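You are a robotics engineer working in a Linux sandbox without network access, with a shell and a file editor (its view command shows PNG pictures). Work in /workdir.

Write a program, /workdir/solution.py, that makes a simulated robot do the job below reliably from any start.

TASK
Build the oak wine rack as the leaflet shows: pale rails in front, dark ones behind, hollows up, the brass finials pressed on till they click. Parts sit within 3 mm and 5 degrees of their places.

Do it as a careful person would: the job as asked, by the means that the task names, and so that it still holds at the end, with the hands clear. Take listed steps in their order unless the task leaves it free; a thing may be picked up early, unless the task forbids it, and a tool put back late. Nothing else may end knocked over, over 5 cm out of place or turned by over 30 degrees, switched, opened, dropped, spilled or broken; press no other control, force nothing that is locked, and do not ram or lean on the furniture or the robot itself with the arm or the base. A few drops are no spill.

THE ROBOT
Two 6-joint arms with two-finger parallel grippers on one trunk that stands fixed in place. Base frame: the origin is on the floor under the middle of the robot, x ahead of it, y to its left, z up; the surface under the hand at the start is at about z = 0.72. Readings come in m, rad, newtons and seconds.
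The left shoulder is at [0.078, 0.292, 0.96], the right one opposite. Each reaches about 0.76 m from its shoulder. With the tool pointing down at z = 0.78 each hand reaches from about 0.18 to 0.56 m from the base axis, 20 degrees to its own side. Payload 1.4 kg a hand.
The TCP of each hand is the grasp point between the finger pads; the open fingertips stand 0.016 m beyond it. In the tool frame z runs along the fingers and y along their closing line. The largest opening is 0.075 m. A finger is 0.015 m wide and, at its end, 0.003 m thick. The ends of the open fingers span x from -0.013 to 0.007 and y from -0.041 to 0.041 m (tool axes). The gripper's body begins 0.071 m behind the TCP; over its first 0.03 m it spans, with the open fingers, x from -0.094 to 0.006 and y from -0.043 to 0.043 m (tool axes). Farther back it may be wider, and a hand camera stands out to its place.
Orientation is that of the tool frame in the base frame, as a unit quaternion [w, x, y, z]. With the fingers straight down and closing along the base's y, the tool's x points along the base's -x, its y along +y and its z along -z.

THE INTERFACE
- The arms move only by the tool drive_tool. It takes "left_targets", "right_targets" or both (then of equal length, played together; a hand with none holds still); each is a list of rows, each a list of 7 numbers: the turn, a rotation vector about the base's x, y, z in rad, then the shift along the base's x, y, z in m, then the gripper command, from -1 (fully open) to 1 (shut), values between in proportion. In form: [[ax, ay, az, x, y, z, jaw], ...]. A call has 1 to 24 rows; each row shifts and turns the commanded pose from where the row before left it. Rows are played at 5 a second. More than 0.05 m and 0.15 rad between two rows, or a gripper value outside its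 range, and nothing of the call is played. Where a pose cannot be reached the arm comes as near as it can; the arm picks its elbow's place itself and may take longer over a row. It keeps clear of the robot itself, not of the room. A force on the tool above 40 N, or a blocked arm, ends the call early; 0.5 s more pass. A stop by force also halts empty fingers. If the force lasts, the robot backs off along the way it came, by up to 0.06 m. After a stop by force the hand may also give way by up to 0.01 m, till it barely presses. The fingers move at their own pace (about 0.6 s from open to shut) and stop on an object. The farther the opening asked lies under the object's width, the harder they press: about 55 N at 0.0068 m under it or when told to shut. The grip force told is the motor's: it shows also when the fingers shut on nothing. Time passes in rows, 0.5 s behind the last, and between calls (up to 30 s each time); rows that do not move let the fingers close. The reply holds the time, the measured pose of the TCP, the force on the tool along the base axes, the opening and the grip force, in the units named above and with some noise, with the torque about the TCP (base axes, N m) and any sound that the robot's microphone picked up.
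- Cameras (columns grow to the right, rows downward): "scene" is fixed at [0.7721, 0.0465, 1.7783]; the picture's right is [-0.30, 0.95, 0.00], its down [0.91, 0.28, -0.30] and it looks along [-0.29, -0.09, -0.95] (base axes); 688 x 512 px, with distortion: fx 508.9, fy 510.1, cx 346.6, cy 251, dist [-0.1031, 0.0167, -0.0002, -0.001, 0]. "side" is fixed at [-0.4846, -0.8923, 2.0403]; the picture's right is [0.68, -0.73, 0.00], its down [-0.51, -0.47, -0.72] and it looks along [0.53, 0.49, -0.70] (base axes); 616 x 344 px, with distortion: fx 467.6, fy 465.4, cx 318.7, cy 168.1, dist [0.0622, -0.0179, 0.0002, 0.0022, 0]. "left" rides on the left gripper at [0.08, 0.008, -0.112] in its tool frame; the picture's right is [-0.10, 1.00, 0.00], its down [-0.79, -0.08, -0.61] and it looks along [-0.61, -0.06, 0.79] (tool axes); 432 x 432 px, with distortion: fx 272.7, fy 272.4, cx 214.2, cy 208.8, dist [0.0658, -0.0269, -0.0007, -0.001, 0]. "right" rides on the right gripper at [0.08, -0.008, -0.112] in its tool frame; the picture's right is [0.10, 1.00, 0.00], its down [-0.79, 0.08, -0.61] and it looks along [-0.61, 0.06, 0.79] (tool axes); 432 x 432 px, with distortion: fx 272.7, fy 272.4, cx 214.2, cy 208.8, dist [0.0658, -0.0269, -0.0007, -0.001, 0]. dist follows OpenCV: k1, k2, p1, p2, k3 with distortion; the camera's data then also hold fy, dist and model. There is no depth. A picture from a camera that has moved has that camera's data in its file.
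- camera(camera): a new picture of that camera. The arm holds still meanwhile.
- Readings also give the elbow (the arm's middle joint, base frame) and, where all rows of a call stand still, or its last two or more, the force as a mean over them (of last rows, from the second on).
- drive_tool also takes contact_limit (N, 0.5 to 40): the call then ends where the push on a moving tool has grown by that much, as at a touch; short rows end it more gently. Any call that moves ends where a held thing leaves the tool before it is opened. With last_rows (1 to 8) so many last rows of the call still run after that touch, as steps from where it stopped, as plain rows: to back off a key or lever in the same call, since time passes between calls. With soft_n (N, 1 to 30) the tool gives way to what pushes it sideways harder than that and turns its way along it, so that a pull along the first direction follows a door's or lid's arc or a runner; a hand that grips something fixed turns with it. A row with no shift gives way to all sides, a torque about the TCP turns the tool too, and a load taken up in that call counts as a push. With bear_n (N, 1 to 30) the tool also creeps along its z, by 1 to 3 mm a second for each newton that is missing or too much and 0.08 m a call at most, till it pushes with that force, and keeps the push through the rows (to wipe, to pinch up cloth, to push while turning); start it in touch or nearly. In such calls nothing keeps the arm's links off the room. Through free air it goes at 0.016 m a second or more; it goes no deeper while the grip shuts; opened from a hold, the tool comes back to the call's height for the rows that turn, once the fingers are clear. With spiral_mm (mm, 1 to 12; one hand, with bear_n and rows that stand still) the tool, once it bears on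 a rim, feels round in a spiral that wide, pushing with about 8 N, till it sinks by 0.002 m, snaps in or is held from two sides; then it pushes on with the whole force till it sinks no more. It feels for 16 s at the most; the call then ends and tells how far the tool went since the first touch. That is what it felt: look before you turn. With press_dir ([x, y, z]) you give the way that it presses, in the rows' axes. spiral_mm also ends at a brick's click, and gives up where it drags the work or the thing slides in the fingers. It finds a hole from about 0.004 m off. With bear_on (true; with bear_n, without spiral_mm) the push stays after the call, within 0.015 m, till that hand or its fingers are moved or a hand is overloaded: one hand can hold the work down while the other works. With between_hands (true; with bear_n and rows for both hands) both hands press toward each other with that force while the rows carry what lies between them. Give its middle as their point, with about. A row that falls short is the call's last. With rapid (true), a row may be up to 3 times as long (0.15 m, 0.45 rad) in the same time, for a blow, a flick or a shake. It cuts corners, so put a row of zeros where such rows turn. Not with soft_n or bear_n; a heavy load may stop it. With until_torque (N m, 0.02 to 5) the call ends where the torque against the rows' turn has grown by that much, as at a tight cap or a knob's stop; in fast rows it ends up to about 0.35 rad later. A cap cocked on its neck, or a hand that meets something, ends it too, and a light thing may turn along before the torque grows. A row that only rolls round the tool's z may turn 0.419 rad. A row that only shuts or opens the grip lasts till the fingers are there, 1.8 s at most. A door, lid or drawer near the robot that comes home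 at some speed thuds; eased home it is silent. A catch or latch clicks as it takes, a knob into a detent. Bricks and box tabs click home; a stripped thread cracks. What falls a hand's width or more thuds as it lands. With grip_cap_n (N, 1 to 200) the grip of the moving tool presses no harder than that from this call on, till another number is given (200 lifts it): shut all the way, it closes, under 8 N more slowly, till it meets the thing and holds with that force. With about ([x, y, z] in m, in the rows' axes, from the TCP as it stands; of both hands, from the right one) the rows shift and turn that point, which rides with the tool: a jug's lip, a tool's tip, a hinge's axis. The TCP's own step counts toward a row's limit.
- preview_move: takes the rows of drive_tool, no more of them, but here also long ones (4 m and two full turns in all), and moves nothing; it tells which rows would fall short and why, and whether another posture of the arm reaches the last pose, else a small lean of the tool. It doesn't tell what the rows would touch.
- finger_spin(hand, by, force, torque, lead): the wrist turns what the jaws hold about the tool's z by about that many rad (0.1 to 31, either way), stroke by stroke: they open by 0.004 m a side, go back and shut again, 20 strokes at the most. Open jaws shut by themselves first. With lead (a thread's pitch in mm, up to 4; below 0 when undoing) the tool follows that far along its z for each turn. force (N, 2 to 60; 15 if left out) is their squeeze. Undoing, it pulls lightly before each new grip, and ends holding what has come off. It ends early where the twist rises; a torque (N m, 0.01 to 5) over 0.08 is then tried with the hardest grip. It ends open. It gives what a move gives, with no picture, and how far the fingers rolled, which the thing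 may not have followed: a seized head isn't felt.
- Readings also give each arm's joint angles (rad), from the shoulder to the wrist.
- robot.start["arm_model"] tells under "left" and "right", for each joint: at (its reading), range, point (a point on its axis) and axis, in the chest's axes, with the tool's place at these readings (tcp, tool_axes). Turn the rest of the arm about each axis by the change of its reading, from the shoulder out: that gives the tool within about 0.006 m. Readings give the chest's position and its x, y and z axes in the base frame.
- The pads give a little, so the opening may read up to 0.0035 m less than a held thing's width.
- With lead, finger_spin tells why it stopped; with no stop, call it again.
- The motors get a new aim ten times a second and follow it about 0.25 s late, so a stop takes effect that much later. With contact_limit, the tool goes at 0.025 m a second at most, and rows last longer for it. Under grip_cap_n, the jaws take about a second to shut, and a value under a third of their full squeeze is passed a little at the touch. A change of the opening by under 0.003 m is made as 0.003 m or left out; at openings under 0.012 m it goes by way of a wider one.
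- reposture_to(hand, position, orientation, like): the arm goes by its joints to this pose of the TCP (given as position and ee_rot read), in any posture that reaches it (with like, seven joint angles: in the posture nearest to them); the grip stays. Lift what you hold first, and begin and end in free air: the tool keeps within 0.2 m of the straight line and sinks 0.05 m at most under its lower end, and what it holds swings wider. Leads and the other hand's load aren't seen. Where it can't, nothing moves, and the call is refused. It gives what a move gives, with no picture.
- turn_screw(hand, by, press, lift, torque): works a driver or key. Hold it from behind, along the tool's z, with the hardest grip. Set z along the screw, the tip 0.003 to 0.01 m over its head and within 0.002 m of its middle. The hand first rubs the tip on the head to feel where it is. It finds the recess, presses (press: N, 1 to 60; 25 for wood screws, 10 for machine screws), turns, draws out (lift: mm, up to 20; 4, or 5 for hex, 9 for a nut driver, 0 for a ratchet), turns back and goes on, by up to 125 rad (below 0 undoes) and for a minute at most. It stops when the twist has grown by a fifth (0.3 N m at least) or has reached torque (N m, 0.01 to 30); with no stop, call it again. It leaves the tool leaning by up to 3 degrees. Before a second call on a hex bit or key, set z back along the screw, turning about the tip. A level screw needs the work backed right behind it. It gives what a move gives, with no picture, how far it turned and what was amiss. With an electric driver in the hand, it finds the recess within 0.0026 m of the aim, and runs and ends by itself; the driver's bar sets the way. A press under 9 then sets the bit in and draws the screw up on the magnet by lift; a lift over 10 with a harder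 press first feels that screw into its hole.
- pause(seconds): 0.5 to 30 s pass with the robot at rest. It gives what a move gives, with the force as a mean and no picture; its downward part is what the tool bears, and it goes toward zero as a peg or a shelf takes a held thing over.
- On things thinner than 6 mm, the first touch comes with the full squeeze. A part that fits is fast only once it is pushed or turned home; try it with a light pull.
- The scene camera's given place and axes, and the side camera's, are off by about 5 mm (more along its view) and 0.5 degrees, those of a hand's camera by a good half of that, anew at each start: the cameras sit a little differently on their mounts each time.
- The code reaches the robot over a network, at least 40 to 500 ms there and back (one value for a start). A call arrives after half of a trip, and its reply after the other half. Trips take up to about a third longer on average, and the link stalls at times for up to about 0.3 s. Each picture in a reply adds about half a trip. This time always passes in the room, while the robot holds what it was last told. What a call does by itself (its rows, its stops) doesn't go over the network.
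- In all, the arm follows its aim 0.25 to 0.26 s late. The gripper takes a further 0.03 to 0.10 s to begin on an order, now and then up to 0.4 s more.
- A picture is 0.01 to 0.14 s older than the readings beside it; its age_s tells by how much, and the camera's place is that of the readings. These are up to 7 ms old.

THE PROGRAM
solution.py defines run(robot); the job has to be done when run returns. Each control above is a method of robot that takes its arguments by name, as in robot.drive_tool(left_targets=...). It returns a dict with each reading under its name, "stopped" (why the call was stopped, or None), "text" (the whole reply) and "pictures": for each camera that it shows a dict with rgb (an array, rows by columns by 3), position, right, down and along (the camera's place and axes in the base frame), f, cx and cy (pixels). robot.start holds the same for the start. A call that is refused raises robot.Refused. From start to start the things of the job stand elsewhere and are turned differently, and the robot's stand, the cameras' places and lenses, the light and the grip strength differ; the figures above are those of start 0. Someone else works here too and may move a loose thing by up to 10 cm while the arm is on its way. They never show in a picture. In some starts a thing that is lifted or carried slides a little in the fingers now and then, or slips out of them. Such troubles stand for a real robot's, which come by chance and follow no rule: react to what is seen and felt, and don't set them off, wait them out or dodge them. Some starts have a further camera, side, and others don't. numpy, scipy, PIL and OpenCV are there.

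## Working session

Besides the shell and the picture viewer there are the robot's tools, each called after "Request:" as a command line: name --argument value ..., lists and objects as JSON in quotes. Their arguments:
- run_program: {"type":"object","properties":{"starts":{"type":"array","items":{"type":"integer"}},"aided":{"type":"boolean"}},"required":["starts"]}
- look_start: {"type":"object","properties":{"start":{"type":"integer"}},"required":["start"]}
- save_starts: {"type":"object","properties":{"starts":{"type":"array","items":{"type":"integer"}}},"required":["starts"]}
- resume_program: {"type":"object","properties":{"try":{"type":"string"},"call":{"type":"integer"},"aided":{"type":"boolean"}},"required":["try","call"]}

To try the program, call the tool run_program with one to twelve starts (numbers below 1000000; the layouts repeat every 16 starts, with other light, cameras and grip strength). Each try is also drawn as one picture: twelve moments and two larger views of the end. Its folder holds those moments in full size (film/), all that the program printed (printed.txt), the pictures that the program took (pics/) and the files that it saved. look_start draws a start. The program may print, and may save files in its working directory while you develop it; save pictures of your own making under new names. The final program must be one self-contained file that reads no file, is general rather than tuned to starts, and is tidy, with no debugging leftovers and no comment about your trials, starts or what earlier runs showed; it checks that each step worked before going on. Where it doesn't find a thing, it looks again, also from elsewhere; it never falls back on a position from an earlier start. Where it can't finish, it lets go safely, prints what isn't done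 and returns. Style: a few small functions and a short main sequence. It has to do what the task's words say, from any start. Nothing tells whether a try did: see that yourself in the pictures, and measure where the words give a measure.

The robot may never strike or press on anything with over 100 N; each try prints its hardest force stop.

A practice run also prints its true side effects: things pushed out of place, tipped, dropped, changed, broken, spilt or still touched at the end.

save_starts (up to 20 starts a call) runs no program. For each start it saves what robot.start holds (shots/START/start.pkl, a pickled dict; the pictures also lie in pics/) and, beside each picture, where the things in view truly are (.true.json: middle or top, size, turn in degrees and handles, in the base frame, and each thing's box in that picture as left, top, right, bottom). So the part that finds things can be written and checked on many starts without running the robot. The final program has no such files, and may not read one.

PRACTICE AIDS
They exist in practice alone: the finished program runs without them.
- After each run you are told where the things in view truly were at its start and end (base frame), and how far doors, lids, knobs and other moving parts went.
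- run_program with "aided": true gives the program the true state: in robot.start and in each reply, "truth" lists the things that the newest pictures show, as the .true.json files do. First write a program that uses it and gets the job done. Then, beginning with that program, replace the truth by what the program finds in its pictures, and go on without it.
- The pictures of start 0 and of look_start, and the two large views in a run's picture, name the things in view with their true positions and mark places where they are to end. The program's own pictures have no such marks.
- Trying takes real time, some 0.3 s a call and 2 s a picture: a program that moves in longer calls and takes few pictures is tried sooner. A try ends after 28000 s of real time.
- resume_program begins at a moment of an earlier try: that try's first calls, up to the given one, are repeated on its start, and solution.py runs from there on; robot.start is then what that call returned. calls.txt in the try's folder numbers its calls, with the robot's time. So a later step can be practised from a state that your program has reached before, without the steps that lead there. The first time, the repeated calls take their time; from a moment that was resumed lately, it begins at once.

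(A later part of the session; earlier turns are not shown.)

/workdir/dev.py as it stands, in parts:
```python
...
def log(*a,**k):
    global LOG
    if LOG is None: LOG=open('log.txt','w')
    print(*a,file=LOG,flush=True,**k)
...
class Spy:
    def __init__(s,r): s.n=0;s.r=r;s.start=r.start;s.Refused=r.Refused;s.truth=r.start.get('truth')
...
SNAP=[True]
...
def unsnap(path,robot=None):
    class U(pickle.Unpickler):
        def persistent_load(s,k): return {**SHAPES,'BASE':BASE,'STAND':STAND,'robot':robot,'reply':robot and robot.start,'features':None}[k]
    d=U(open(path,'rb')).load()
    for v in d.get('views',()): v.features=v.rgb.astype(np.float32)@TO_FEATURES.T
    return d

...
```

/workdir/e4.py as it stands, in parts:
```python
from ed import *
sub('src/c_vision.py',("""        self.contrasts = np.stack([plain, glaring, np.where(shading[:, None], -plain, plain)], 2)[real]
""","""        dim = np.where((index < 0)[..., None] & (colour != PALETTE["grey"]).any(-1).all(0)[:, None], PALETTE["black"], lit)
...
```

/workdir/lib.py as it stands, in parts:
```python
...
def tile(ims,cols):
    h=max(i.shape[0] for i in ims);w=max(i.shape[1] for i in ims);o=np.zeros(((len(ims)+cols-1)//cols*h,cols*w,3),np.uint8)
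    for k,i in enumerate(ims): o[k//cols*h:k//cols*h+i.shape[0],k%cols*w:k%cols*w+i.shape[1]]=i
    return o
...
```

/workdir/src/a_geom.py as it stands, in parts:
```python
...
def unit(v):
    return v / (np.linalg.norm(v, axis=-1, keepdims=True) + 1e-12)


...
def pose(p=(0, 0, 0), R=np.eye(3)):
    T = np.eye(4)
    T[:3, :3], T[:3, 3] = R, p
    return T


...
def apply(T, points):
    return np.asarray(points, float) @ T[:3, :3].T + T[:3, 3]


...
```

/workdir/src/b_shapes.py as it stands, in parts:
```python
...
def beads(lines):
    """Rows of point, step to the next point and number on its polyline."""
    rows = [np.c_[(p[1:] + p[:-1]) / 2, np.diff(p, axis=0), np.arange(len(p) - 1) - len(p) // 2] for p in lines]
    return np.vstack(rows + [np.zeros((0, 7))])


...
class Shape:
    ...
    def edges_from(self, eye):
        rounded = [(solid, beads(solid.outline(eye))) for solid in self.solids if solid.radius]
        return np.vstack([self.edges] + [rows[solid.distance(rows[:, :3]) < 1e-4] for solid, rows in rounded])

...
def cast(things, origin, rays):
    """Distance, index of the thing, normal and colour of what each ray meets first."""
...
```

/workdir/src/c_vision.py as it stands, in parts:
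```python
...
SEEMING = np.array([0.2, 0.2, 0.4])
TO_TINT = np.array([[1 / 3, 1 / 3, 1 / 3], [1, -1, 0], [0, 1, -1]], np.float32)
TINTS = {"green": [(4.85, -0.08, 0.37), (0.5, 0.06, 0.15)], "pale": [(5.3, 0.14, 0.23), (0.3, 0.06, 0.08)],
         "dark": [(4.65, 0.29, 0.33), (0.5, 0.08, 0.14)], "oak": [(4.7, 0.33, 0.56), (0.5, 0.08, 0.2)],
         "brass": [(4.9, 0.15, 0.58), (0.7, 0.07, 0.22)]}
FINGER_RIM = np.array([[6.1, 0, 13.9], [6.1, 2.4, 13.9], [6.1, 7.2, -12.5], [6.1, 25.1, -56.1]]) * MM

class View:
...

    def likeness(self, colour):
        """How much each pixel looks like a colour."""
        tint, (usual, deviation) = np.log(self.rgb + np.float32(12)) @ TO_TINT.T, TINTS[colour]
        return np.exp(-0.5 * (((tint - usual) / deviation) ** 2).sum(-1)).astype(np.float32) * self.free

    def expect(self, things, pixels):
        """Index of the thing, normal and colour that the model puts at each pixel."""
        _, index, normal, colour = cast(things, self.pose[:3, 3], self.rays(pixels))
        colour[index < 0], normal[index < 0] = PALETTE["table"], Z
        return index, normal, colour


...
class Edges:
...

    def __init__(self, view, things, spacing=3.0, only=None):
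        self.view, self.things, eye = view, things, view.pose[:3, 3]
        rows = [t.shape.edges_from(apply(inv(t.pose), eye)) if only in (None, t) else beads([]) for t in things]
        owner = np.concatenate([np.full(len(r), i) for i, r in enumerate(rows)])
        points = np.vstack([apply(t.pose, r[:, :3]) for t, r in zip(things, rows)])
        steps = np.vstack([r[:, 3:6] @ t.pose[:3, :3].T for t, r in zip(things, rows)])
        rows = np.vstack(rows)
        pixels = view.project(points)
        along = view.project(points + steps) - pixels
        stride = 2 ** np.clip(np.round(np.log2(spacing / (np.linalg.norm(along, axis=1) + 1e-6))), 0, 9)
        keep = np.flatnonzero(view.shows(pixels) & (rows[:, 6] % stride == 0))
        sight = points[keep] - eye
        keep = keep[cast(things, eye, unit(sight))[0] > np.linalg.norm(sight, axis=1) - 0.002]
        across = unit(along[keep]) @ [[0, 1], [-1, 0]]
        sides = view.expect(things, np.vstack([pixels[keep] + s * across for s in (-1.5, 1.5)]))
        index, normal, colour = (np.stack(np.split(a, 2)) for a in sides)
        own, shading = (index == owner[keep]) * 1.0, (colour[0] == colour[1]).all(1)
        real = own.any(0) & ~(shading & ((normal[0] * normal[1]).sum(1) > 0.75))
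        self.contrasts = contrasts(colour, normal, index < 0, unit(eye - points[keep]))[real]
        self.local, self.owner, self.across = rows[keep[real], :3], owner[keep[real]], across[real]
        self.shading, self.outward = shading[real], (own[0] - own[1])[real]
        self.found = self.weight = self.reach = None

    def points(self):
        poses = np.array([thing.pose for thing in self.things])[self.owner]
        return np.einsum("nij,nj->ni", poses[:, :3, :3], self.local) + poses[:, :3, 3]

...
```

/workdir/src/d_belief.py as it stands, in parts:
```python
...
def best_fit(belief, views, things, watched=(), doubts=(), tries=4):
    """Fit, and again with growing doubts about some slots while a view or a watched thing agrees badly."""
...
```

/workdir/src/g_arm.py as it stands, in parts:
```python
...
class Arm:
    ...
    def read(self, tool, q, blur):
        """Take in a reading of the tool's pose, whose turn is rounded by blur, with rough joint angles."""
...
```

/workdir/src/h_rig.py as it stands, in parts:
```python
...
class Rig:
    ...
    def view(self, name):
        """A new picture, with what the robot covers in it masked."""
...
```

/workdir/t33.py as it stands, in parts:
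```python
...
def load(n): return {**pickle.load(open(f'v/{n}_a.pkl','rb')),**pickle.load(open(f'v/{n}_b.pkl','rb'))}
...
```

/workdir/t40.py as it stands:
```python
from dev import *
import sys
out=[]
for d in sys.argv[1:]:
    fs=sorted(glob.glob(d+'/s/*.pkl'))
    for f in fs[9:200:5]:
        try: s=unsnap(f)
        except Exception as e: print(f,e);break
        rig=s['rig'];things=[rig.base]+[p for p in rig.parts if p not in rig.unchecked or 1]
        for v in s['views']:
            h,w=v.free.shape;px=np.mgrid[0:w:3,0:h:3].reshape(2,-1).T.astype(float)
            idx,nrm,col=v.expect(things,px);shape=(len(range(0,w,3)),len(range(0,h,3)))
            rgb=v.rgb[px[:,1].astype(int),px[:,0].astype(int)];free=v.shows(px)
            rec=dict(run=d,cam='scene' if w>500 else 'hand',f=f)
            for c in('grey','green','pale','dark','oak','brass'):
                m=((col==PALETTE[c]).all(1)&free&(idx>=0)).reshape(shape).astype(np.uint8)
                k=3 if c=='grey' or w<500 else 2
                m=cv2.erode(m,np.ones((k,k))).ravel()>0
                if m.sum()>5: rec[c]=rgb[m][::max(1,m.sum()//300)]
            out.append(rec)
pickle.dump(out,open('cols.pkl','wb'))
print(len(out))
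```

```bash
cd /workdir && python3 t40.py runs/018_start{13,2,3,5,9} runs/021_* runs/023_start{14,31,52,61} 2>&1 | tail -5; cat > t41.py <<'EOF'
from lib import *
R=pickle.load(open('cols.pkl','rb'))
def tint(rgb): return np.log(rgb+np.float32(12))@TO_TINT.T
for cam in('scene','hand'):
  print(cam,'grey per run',{r[5:]:np.median([np.median(tint(x['grey']),0) for x in R if x['run']==r and x['cam']==cam and 'grey' in x],0).round(2).tolist() for r in sorted({x['run'] for x in R})})
  for c in('grey','green','pale','dark','oak','brass'):
    raw=[];nor=[]
    for x in R:
        if x['cam']==cam and c in x and 'grey' in x and len(x['grey'])>100:
            t=tint(x[c]);raw.append(np.median(t,0));nor.append(t-np.median(tint(x['grey']),0))
    a=np.vstack(nor);m=np.array([np.median(n,0) for n in nor])
    print(' ',c,len(raw),'raw',np.mean(raw,0),np.std(raw,0),'| norm',m.mean(0),m.std(0),'| px 5/50/95',*np.percentile(a,[5,50,95],axis=0))
EOF
python3 t41.py
```

```text
993
scene grey per run {'018_start13': [5.090000152587891, 0.009999999776482582, 0.10000000149011612], '018_start2': [5.039999961853027, 0.009999999776482582, 0.09000000357627869], '018_start3': [5.179999828338623, 0.029999999329447746, 0.07999999821186066], '018_start5': [5.119999885559082, -0.009999999776482582, 0.07999999821186066], '018_start9': [5.070000171661377, 0.05000000074505806, 0.11999999731779099], '021_start18': [5.130000114440918, 0.019999999552965164, 0.07000000029802322], '021_start29': [5.170000076293945, 0.0, 0.09000000357627869], '021_start32': [5.039999961853027, -0.009999999776482582, 0.05999999865889549], '021_start33': [5.170000076293945, 0.05000000074505806, 0.10000000149011612], '021_start36': [5.03000020980835, 0.029999999329447746, 0.09000000357627869], '021_start39': [5.119999885559082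, 0.019999999552965164, 0.10000000149011612], '021_start43': [5.059999942779541, 0.009999999776482582, 0.05999999865889549], '021_start46': [5.119999885559082, -0.019999999552965164, 0.07000000029802322], '023_start14': [4.980000019073486, 0.009999999776482582, 0.05999999865889549], '023_start31': [5.130000114440918, 0.03999999910593033, 0.09000000357627869], '023_start52': [5.050000190734863, -0.07999999821186066, -0.009999999776482582], '023_start61': [5.090000152587891, 0.029999999329447746, 0.09000000357627869]}
  grey 119 raw [5.09 0.02 0.09] [0.09 0.03 0.02] | norm [0. 0. 0.] [0. 0. 0.] | px 5/50/95 [-0.26 -0.01 -0.02] [0. 0. 0.] [0.13 0.02 0.02]
  green 119 raw [ 4.7  -0.07  0.4 ] [0.1  0.03 0.06] | norm [-0.39 -0.09  0.32] [0.16 0.01 0.05] | px 5/50/95 [-0.77 -0.11  0.23] [-0.43 -0.09  0.31] [-0.09 -0.04  0.51]
  pale 119 raw [5.28 0.15 0.24] [0.07 0.03 0.03] | norm [0.19 0.13 0.15] [0.12 0.01 0.02] | px 5/50/95 [-0.44  0.09  0.1 ] [0.17 0.13 0.16] [0.44 0.17 0.29]
  dark 119 raw [4.68 0.29 0.33] [0.09 0.03 0.05] | norm [-0.41  0.27  0.24] [0.11 0.01 0.04] | px 5/50/95 [-0.96  0.19  0.15] [-0.42  0.27  0.25] [-0.19  0.36  0.58]
  oak 102 raw [4.85 0.3  0.45] [0.13 0.04 0.06] | norm [-0.22  0.27  0.37] [0.16 0.02 0.06] | px 5/50/95 [-0.62  0.18  0.21] [-0.18  0.27  0.35] [0.13 0.34 0.6 ]
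  brass 113 raw [4.95 0.15 0.49] [0.22 0.03 0.1 ] | norm [-0.13  0.13  0.4 ] [0.21 0.03 0.1 ] | px 5/50/95 [-0.84  0.06  0.19] [-0.11  0.13  0.38] [0.32 0.24 1.03]
hand grey per run {'018_start13': [5.070000171661377, 0.05000000074505806, 0.10999999940395355], '018_start2': [5.019999980926514, -0.009999999776482582, 0.07999999821186066], '018_start3': [5.050000190734863, 0.03999999910593033, 0.07000000029802322], '018_start5': [5.130000114440918, 0.019999999552965164, 0.07999999821186066], '018_start9': [5.0, 0.03999999910593033, 0.10000000149011612], '021_start18': [5.03000020980835, 0.03999999910593033, 0.07999999821186066], '021_start29': [5.0, 0.009999999776482582, 0.10000000149011612], '021_start32': [5.139999866485596, 0.009999999776482582, 0.05999999865889549], '021_start33': [5.039999961853027, 0.009999999776482582, 0.07000000029802322], '021_start36': [5.059999942779541, 0.029999999329447746, 0.07999999821186066], '021_start39': [5.079999923706055, -0.009999999776482582, 0.07000000029802322], '021_start43': [5.070000171661377, -0.019999999552965164, 0.05000000074505806], '021_start46': [4.949999809265137, 0.009999999776482582, 0.09000000357627869], '023_start14': [4.940000057220459, 0.03999999910593033, 0.10000000149011612], '023_start31': [5.079999923706055, 0.009999999776482582, 0.09000000357627869], '023_start52': [4.880000114440918, 0.0, 0.05999999865889549], '023_start61': [5.059999942779541, 0.029999999329447746, 0.11999999731779099]}
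  grey 756 raw [5.03 0.02 0.08] [0.14 0.02 0.03] | norm [-0.  0.  0.] [0. 0. 0.] | px 5/50/95 [-0.32 -0.01 -0.02] [0. 0. 0.] [0.17 0.02 0.03]
  green 648 raw [ 4.64 -0.07  0.44] [0.22 0.03 0.15] | norm [-0.39 -0.09  0.36] [0.23 0.02 0.14] | px 5/50/95 [-1.06 -0.12  0.07] [-0.4  -0.09  0.35] [ 0.08 -0.04  0.76]
  pale 687 raw [5.08 0.16 0.28] [0.26 0.03 0.08] | norm [0.05 0.14 0.2 ] [0.25 0.02 0.07] | px 5/50/95 [-0.61  0.09  0.1 ] [0.12 0.14 0.17] [0.44 0.21 0.45]
  dark 693 raw [4.33 0.32 0.53] [0.36 0.05 0.26] | norm [-0.7   0.3   0.45] [0.36 0.05 0.26] | px 5/50/95 [-1.49  0.18  0.08] [-0.59  0.3   0.35] [-0.04  0.41  1.11]
  oak 722 raw [4.53 0.34 0.69] [0.22 0.04 0.14] | norm [-0.5   0.33  0.61] [0.24 0.03 0.14] | px 5/50/95 [-1.24  0.26  0.32] [-0.54  0.33  0.63] [-0.    0.39  0.96]
  brass 175 raw [4.54 0.21 0.88] [0.3  0.05 0.25] | norm [-0.49  0.19  0.81] [0.3  0.04 0.25] | px 5/50/95 [-1.19  0.09  0.26] [-0.52  0.19  0.86] [0.35 0.3  1.52]
```

```bash
cd /workdir && cat > t41.py <<'EOF'
from lib import *
R=pickle.load(open('cols.pkl','rb'))
C=('grey','green','pale','dark','oak','brass')
for off in (12,40,70,110):
  def tint(rgb): return np.log(rgb+np.float32(off))@TO_TINT.T
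  print('offset',off)
  for c in C:
    line=''
    for cam in('scene','hand'):
      a=np.vstack([tint(x[c])-np.median(tint(x['grey']),0) for x in R if x['cam']==cam and c in x and 'grey' in x and len(x['grey'])>100])
      lo,md,hi=np.percentile(a,[10,50,90],axis=0)
      line+=' %s med %s half %s corr %.2f %.2f'%(cam,np.round(md,3).tolist().__repr__()[:0]+' '.join('%.3f'%v for v in md),' '.join('%.3f'%v for v in (hi-lo)/2),np.corrcoef(a.T)[0,1],np.corrcoef(a.T)[0,2])
    print('  %-6s'%c,line)
EOF
python3 t41.py
```

```text
offset 12
  grey    scene med 0.000 0.000 0.000 half 0.144 0.013 0.013 corr -0.15 -0.30 hand med 0.000 0.000 0.000 half 0.170 0.012 0.015 corr -0.35 -0.53
  green   scene med -0.429 -0.088 0.312 half 0.272 0.018 0.104 corr -0.02 -0.77 hand med -0.397 -0.088 0.354 half 0.406 0.032 0.248 corr 0.27 -0.87
  pale    scene med 0.169 0.129 0.156 half 0.304 0.028 0.058 corr -0.47 -0.83 hand med 0.119 0.137 0.168 half 0.421 0.043 0.121 corr -0.76 -0.90
  dark    scene med -0.417 0.270 0.246 half 0.288 0.057 0.153 corr -0.33 -0.87 hand med -0.587 0.302 0.352 half 0.620 0.095 0.459 corr -0.75 -0.92
  oak     scene med -0.180 0.274 0.353 half 0.304 0.057 0.145 corr -0.58 -0.77 hand med -0.541 0.333 0.628 half 0.441 0.049 0.253 corr -0.75 -0.80
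  brass   scene med -0.112 0.127 0.381 half 0.477 0.063 0.285 corr -0.59 -0.72 hand med -0.518 0.189 0.859 half 0.632 0.078 0.507 corr -0.71 -0.85
offset 40
  grey    scene med 0.000 0.000 0.000 half 0.121 0.011 0.010 corr -0.11 -0.18 hand med 0.000 0.000 0.000 half 0.142 0.010 0.011 corr -0.28 -0.45
  green   scene med -0.352 -0.072 0.239 half 0.217 0.015 0.068 corr -0.08 -0.68 hand med -0.322 -0.071 0.269 half 0.311 0.025 0.156 corr 0.21 -0.80
  pale    scene med 0.147 0.115 0.136 half 0.259 0.023 0.041 corr -0.32 -0.78 hand med 0.104 0.121 0.144 half 0.346 0.030 0.077 corr -0.65 -0.88
  dark    scene med -0.338 0.220 0.180 half 0.221 0.041 0.091 corr -0.12 -0.79 hand med -0.464 0.227 0.240 half 0.425 0.059 0.208 corr -0.55 -0.88
  oak     scene med -0.142 0.234 0.279 half 0.243 0.042 0.089 corr -0.43 -0.67 hand med -0.415 0.265 0.429 half 0.327 0.028 0.118 corr -0.33 -0.59
  brass   scene med -0.087 0.110 0.318 half 0.383 0.050 0.184 corr -0.45 -0.59 hand med -0.382 0.152 0.592 half 0.469 0.057 0.253 corr -0.61 -0.77
offset 70
  grey    scene med 0.000 0.000 0.000 half 0.104 0.009 0.009 corr -0.08 -0.09 hand med 0.000 0.000 0.000 half 0.120 0.009 0.009 corr -0.23 -0.37
  green   scene med -0.295 -0.060 0.192 half 0.180 0.013 0.049 corr -0.11 -0.60 hand med -0.268 -0.059 0.213 half 0.251 0.020 0.110 corr 0.18 -0.75
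  pale    scene med 0.130 0.103 0.119 half 0.223 0.019 0.030 corr -0.18 -0.71 hand med 0.092 0.106 0.126 half 0.292 0.022 0.052 corr -0.54 -0.85
  dark    scene med -0.282 0.184 0.139 half 0.177 0.033 0.062 corr 0.03 -0.73 hand med -0.381 0.181 0.178 half 0.329 0.044 0.129 corr -0.37 -0.84
  oak     scene med -0.117 0.202 0.227 half 0.202 0.034 0.062 corr -0.29 -0.56 hand med -0.335 0.219 0.318 half 0.261 0.022 0.073 corr -0.00 -0.41
  brass   scene med -0.071 0.098 0.270 half 0.319 0.041 0.133 corr -0.34 -0.47 hand med -0.300 0.127 0.441 half 0.379 0.044 0.160 corr -0.52 -0.70
offset 110
  grey    scene med 0.000 0.000 0.000 half 0.087 0.008 0.007 corr -0.05 0.01 hand med 0.000 0.000 0.000 half 0.100 0.007 0.007 corr -0.20 -0.29
  green   scene med -0.243 -0.050 0.152 half 0.146 0.011 0.036 corr -0.14 -0.51 hand med -0.220 -0.048 0.167 half 0.201 0.016 0.080 corr 0.15 -0.70
  pale    scene med 0.112 0.090 0.102 half 0.189 0.016 0.022 corr -0.04 -0.61 hand med 0.079 0.091 0.107 half 0.243 0.017 0.035 corr -0.41 -0.79
  dark    scene med -0.231 0.151 0.106 half 0.141 0.026 0.043 corr 0.15 -0.65 hand med -0.308 0.144 0.130 half 0.256 0.035 0.084 corr -0.20 -0.80
  oak     scene med -0.094 0.171 0.183 half 0.165 0.027 0.043 corr -0.15 -0.44 hand med -0.267 0.180 0.237 half 0.209 0.019 0.048 corr 0.22 -0.24
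  brass   scene med -0.057 0.084 0.226 half 0.261 0.033 0.099 corr -0.22 -0.33 hand med -0.236 0.106 0.329 half 0.305 0.034 0.105 corr -0.43 -0.60
```

```bash
cd /workdir && cat > t41.py <<'EOF'
from lib import *
R=pickle.load(open('cols.pkl','rb'))
C=('grey','green','pale','dark','oak','brass')
rng=np.random.default_rng(0)
for name,fn in (('lin',lambda n:n),('log.75',lambda n:1.75*np.log(n+.75)),('sqrt',lambda n:2*np.sqrt(n)),('log.3',lambda n:1.3*np.log(n+.3))):
  D={};M={}
  for c in C:
    parts=[]
    for cam in('scene','hand'):
      a=np.vstack([fn(x[c]/np.median(x['grey'],0))@TO_TINT.T for x in R if x['cam']==cam and c in x and 'grey' in x and len(x['grey'])>100])
      parts.append(a[rng.integers(len(a),size=8000 if cam=='hand' else 4000)])
    a=D[c]=np.vstack(parts);w=np.ones(len(a))
    for _ in range(15):
      b0=np.average(a[:,0],weights=w);A=np.c_[np.ones(len(a)),a[:,0]-b0];k=np.linalg.lstsq(A*w[:,None]**.5,a[:,1:]*w[:,None]**.5,rcond=None)[0]
      r=np.c_[a[:,0]-b0,a[:,1:]-A@k];s=np.percentile(np.abs(r),80,axis=0)/1.28;w=1/(1+((r/s)**2).sum(1)/6)**2
    M[c]=(b0,k,s)
  def lik(a,c):
    b0,k,s=M[c];r=np.c_[a[:,0]-b0,a[:,1:]-k[0]-np.outer(a[:,0]-b0,k[1])];return (1+((r/s)**2).sum(1)/8)**-5.5
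  print(name)
  for c in C:
    L=np.array([lik(D[c],o) for o in C]);P=L/(L.sum(0)+0.003)
    b0,k,s=M[c];print('  %-6s'%c,P.mean(1),'| b0 %.2f'%b0,'mu',k[0].round(3).tolist(),'k',k[1].round(2).tolist(),'s',s.round(3).tolist())
EOF
python3 t41.py
```

```text
lin
  grey   [0.94 0.   0.   0.   0.   0.01] | b0 0.99 mu [0.0, 0.001] k [-0.02, -0.05] s [0.127, 0.011, 0.011]
  green  [0.   0.91 0.   0.   0.   0.01] | b0 0.64 mu [-0.068, 0.24] k [-0.07, -0.06] s [0.195, 0.019, 0.061]
  pale   [0.   0.   0.75 0.05 0.   0.17] | b0 1.15 mu [0.178, 0.192] k [0.06, -0.01] s [0.339, 0.026, 0.03]
  dark   [0.   0.   0.03 0.73 0.11 0.11] | b0 0.57 mu [0.209, 0.169] k [0.13, -0.15] s [0.233, 0.038, 0.046]
  oak    [0.   0.   0.02 0.08 0.76 0.12] | b0 0.68 mu [0.281, 0.307] k [0.18, 0.02] s [0.24, 0.032, 0.05]
  brass  [0.   0.   0.02 0.01 0.01 0.9 ] | b0 0.76 mu [0.171, 0.425] k [0.04, 0.02] s [0.352, 0.049, 0.108]
log.75
  grey   [0.93 0.   0.   0.   0.   0.01] | b0 0.98 mu [0.0, 0.001] k [-0.01, -0.05] s [0.131, 0.011, 0.011]
  green  [0.   0.93 0.   0.   0.   0.01] | b0 0.58 mu [-0.082, 0.306] k [-0.02, -0.26] s [0.236, 0.021, 0.074]
  pale   [0.   0.   0.64 0.08 0.   0.25] | b0 1.13 mu [0.156, 0.185] k [-0.03, -0.13] s [0.312, 0.022, 0.033]
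  dark   [0.   0.   0.01 0.8  0.1  0.07] | b0 0.48 mu [0.259, 0.246] k [-0.02, -0.32] s [0.34, 0.045, 0.069]
  oak    [0.   0.   0.01 0.11 0.78 0.07] | b0 0.61 mu [0.312, 0.424] k [-0.01, -0.23] s [0.292, 0.032, 0.073]
  brass  [0.   0.   0.01 0.02 0.01 0.91] | b0 0.71 mu [0.178, 0.555] k [-0.06, -0.31] s [0.401, 0.048, 0.144]
sqrt
  grey   [0.93 0.   0.   0.   0.   0.01] | b0 1.99 mu [0.0, 0.001] k [-0.01, -0.05] s [0.13, 0.011, 0.011]
  green  [0.   0.92 0.   0.   0.   0.01] | b0 1.60 mu [-0.082, 0.307] k [-0.01, -0.3] s [0.234, 0.02, 0.075]
  pale   [0.   0.   0.61 0.09 0.   0.28] | b0 2.16 mu [0.16, 0.187] k [-0.01, -0.12] s [0.318, 0.023, 0.035]
  dark   [0.   0.   0.01 0.79 0.09 0.09] | b0 1.52 mu [0.261, 0.262] k [-0.04, -0.46] s [0.369, 0.044, 0.086]
  oak    [0.   0.   0.01 0.14 0.75 0.07] | b0 1.63 mu [0.312, 0.439] k [0.0, -0.31] s [0.298, 0.03, 0.073]
  brass  [0.   0.   0.01 0.02 0.01 0.91] | b0 1.72 mu [0.179, 0.586] k [-0.05, -0.41] s [0.42, 0.048, 0.155]
log.3
  grey   [0.92 0.01 0.   0.   0.   0.02] | b0 0.34 mu [0.0, 0.001] k [-0.01, -0.05] s [0.131, 0.011, 0.011]
  green  [0.   0.93 0.   0.   0.   0.01] | b0 -0.07 mu [-0.089, 0.341] k [0.0, -0.36] s [0.257, 0.023, 0.084]
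  pale   [0.   0.   0.57 0.1  0.   0.31] | b0 0.50 mu [0.149, 0.183] k [-0.05, -0.17] s [0.307, 0.022, 0.035]
  dark   [0.   0.   0.   0.82 0.09 0.06] | b0 -0.18 mu [0.284, 0.294] k [-0.08, -0.45] s [0.413, 0.048, 0.088]
  oak    [0.   0.   0.01 0.13 0.78 0.06] | b0 -0.05 mu [0.325, 0.491] k [-0.07, -0.39] s [0.316, 0.03, 0.084]
  brass  [0.   0.   0.01 0.02 0.01 0.91] | b0 0.05 mu [0.181, 0.635] k [-0.09, -0.5] s [0.448, 0.047, 0.171]
```

```bash
cd /workdir && cp -r src src_023 && cat ed.py | head -20 && python3 - <<'EOF'
from ed import *
import re
p='src/c_vision.py'
s=open(p).read()
a=s.index('TINTS = ');b=s.index('FINGER_RIM')
s=s[:a]+s[b:]
s=s.replace('TO_TINT = np.array([[1 / 3, 1 / 3, 1 / 3], [1, -1, 0], [0, 1, -1]], np.float32)\n','')
a=s.index('    def likeness(self');b=s.index('    def expect(')
s=s[:a]+s[b:]
s=s.replace('''    def __init__(self, view, things, spacing=3.0, only=None):
        self.view, self.things, eye = view, things, view.pose[:3, 3]
        rows = [t.shape.edges_from(apply(inv(t.pose), eye)) if only in (None, t) else beads([]) for t in things]
''','''    def __init__(self, view, things, spacing=3.0, others=()):
        self.view, self.things, eye, scene = view, things, view.pose[:3, 3], [*things, *others]
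        rows = [t.shape.edges_from(apply(inv(t.pose), eye)) for t in things]
''')
s=s.replace("keep = keep[cast(things, eye, unit(sight))","keep = keep[cast(scene, eye, unit(sight))")
s=s.replace("sides = view.expect(things, np","sides = view.expect(scene, np")
open(p,'w').write(s)
EOF
cat > src/h_search.py <<'EOF'
# ---------------------------------------------------------------- finding things

CELL = 3 * MM
GRID = np.moveaxis(np.mgrid[-0.4:0.4:CELL, -0.7:0.7:CELL, 0:1][..., 0], 0, -1)
TO_TINT = np.array([[1 / 3, 1 / 3, 1 / 3], [1, -1, 0], [0, 1, -1]], np.float32)
TINTS = {"grey": [(1.0, 0.0, 0.0), (0.3, 0.02, 0.02)], "green": [(0.64, -0.068, 0.24), (0.22, 0.02, 0.07)],
         "pale": [(1.15, 0.178, 0.192), (0.34, 0.028, 0.03)], "dark": [(0.57, 0.209, 0.169), (0.23, 0.045, 0.05)],
         "oak": [(0.68, 0.281, 0.307), (0.24, 0.045, 0.05)], "brass": [(0.76, 0.171, 0.425), (0.35, 0.05, 0.11)]}


def density(tint, usual, deviation):
    return (1 + (((tint - usual) / deviation) ** 2).sum(-1) / 8) ** -5.5 / np.prod(deviation)


def likenesses(view, base):
    """How likely each pixel has each colour of the kit; the mat tells the light's tint, the table the background."""
    eye, shown = apply(inv(base.pose), view.pose[:3, 3]), view.free > 0
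    rays = view.rays(np.argwhere(view.free >= 0)[:, ::-1] * 1.0).reshape(view.rgb.shape) @ base.pose[:3, :3]
    outside = off_mat(eye + rays * eye[2] / np.maximum(-rays[..., 2:], 0.01))
    rgb = cv2.GaussianBlur(view.rgb.astype(np.float32), (0, 0), 0.7)
    mat = np.vstack([rgb[shown & (outside < 0)], PALETTE["grey"]])
    warmth = (mat[:, 0] - mat[:, 2]) / (mat.mean(1) + 30)
    tint = rgb / np.median(mat[warmth < np.percentile(warmth, 12) + 0.05], 0) @ TO_TINT.T
    table = np.vstack([tint[shown & (0.02 < outside) & (outside < 0.12)], TINTS["grey"][0]])
    usual = np.median(table, 0)
    background = density(tint, usual, np.median(np.abs(table - usual), 0) + (0.1, 0.02, 0.02)) * (outside > 0)
    densities = {colour: density(tint, *TINTS[colour]) for colour in TINTS}
    total = sum(densities.values()) + background + 10
    return {colour: (share / total * shown).astype(np.float32) for colour, share in densities.items()}


def off_mat(points):
    """How far points in the base's frame lie beyond the mat's edge."""
    return (np.abs(points[..., :2] + [0.045, 0]) - [0.165, 0.374]).max(-1)
EOF
cat > t42.py <<'EOF'
from dev import *
ims=[]
for f in sys.argv[1:]:
    r,n=f.split(':');s=unsnap(f'runs/{r}/s/{int(n):03d}.pkl');v=s['views'][0];rig=s['rig'];SNAP[0]=False
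    best_fit(rig.belief,[v],[rig.base]+rig.parts)
    t0=time.time();L=likenesses(v,rig.base);print(time.time()-t0)
    col=dict(grey=(60,60,60),green=(0,200,0),pale=(255,255,255),dark=(255,80,0),oak=(0,0,255),brass=(0,255,255))
    im=sum(L[c][...,None]*col[c] for c in L).astype(np.uint8)
    a=np.hstack([v.rgb[...,::-1],im]);ims.append(cv2.resize(a,None,fx=750/a.shape[1],fy=750/a.shape[1],interpolation=cv2.INTER_AREA))
cv2.imwrite('v/a.jpg',tile(ims,2))
EOF
python3 t42.py 023_start52:1 023_start52:9 023_start5:180 023_start5:178 023_start18:160 023_start31:200 023_start33:220 021_start46:3
```

```text
def sub(p,*pairs):
    s=open(p).read()
    for a,b in pairs:
        assert s.count(a)==1,(p,a,s.count(a))
        s=s.replace(a,b)
    open(p,'w').write(s)
def between(p,a,b,new):
    s=open(p).read();i=s.index(a);j=s.index(b,i) if b else len(s);open(p,'w').write(s[:i]+new+s[j:])Traceback (most recent call last):
  File "/workdir/t42.py", line 1, in <module>
    from dev import *
  File "/workdir/dev.py", line 100, in <module>
    wrap('ranked',None,lambda r,rig,*a:setattr(rig,'found',[(a,0,T) for a,T in r]))
    ~~~~^^^^^^^^^^^^^^^^^^^^^^^^^^^^^^^^^^^^^^^^^^^^^^^^^^^^^^^^^^^^^^^^^^^^^^^^^^^
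  File "/workdir/dev.py", line 92, in wrap
    f=getattr(lib,name)
AttributeError: module 'lib' has no attribute 'ranked'. Did you mean: 'backed'?
```

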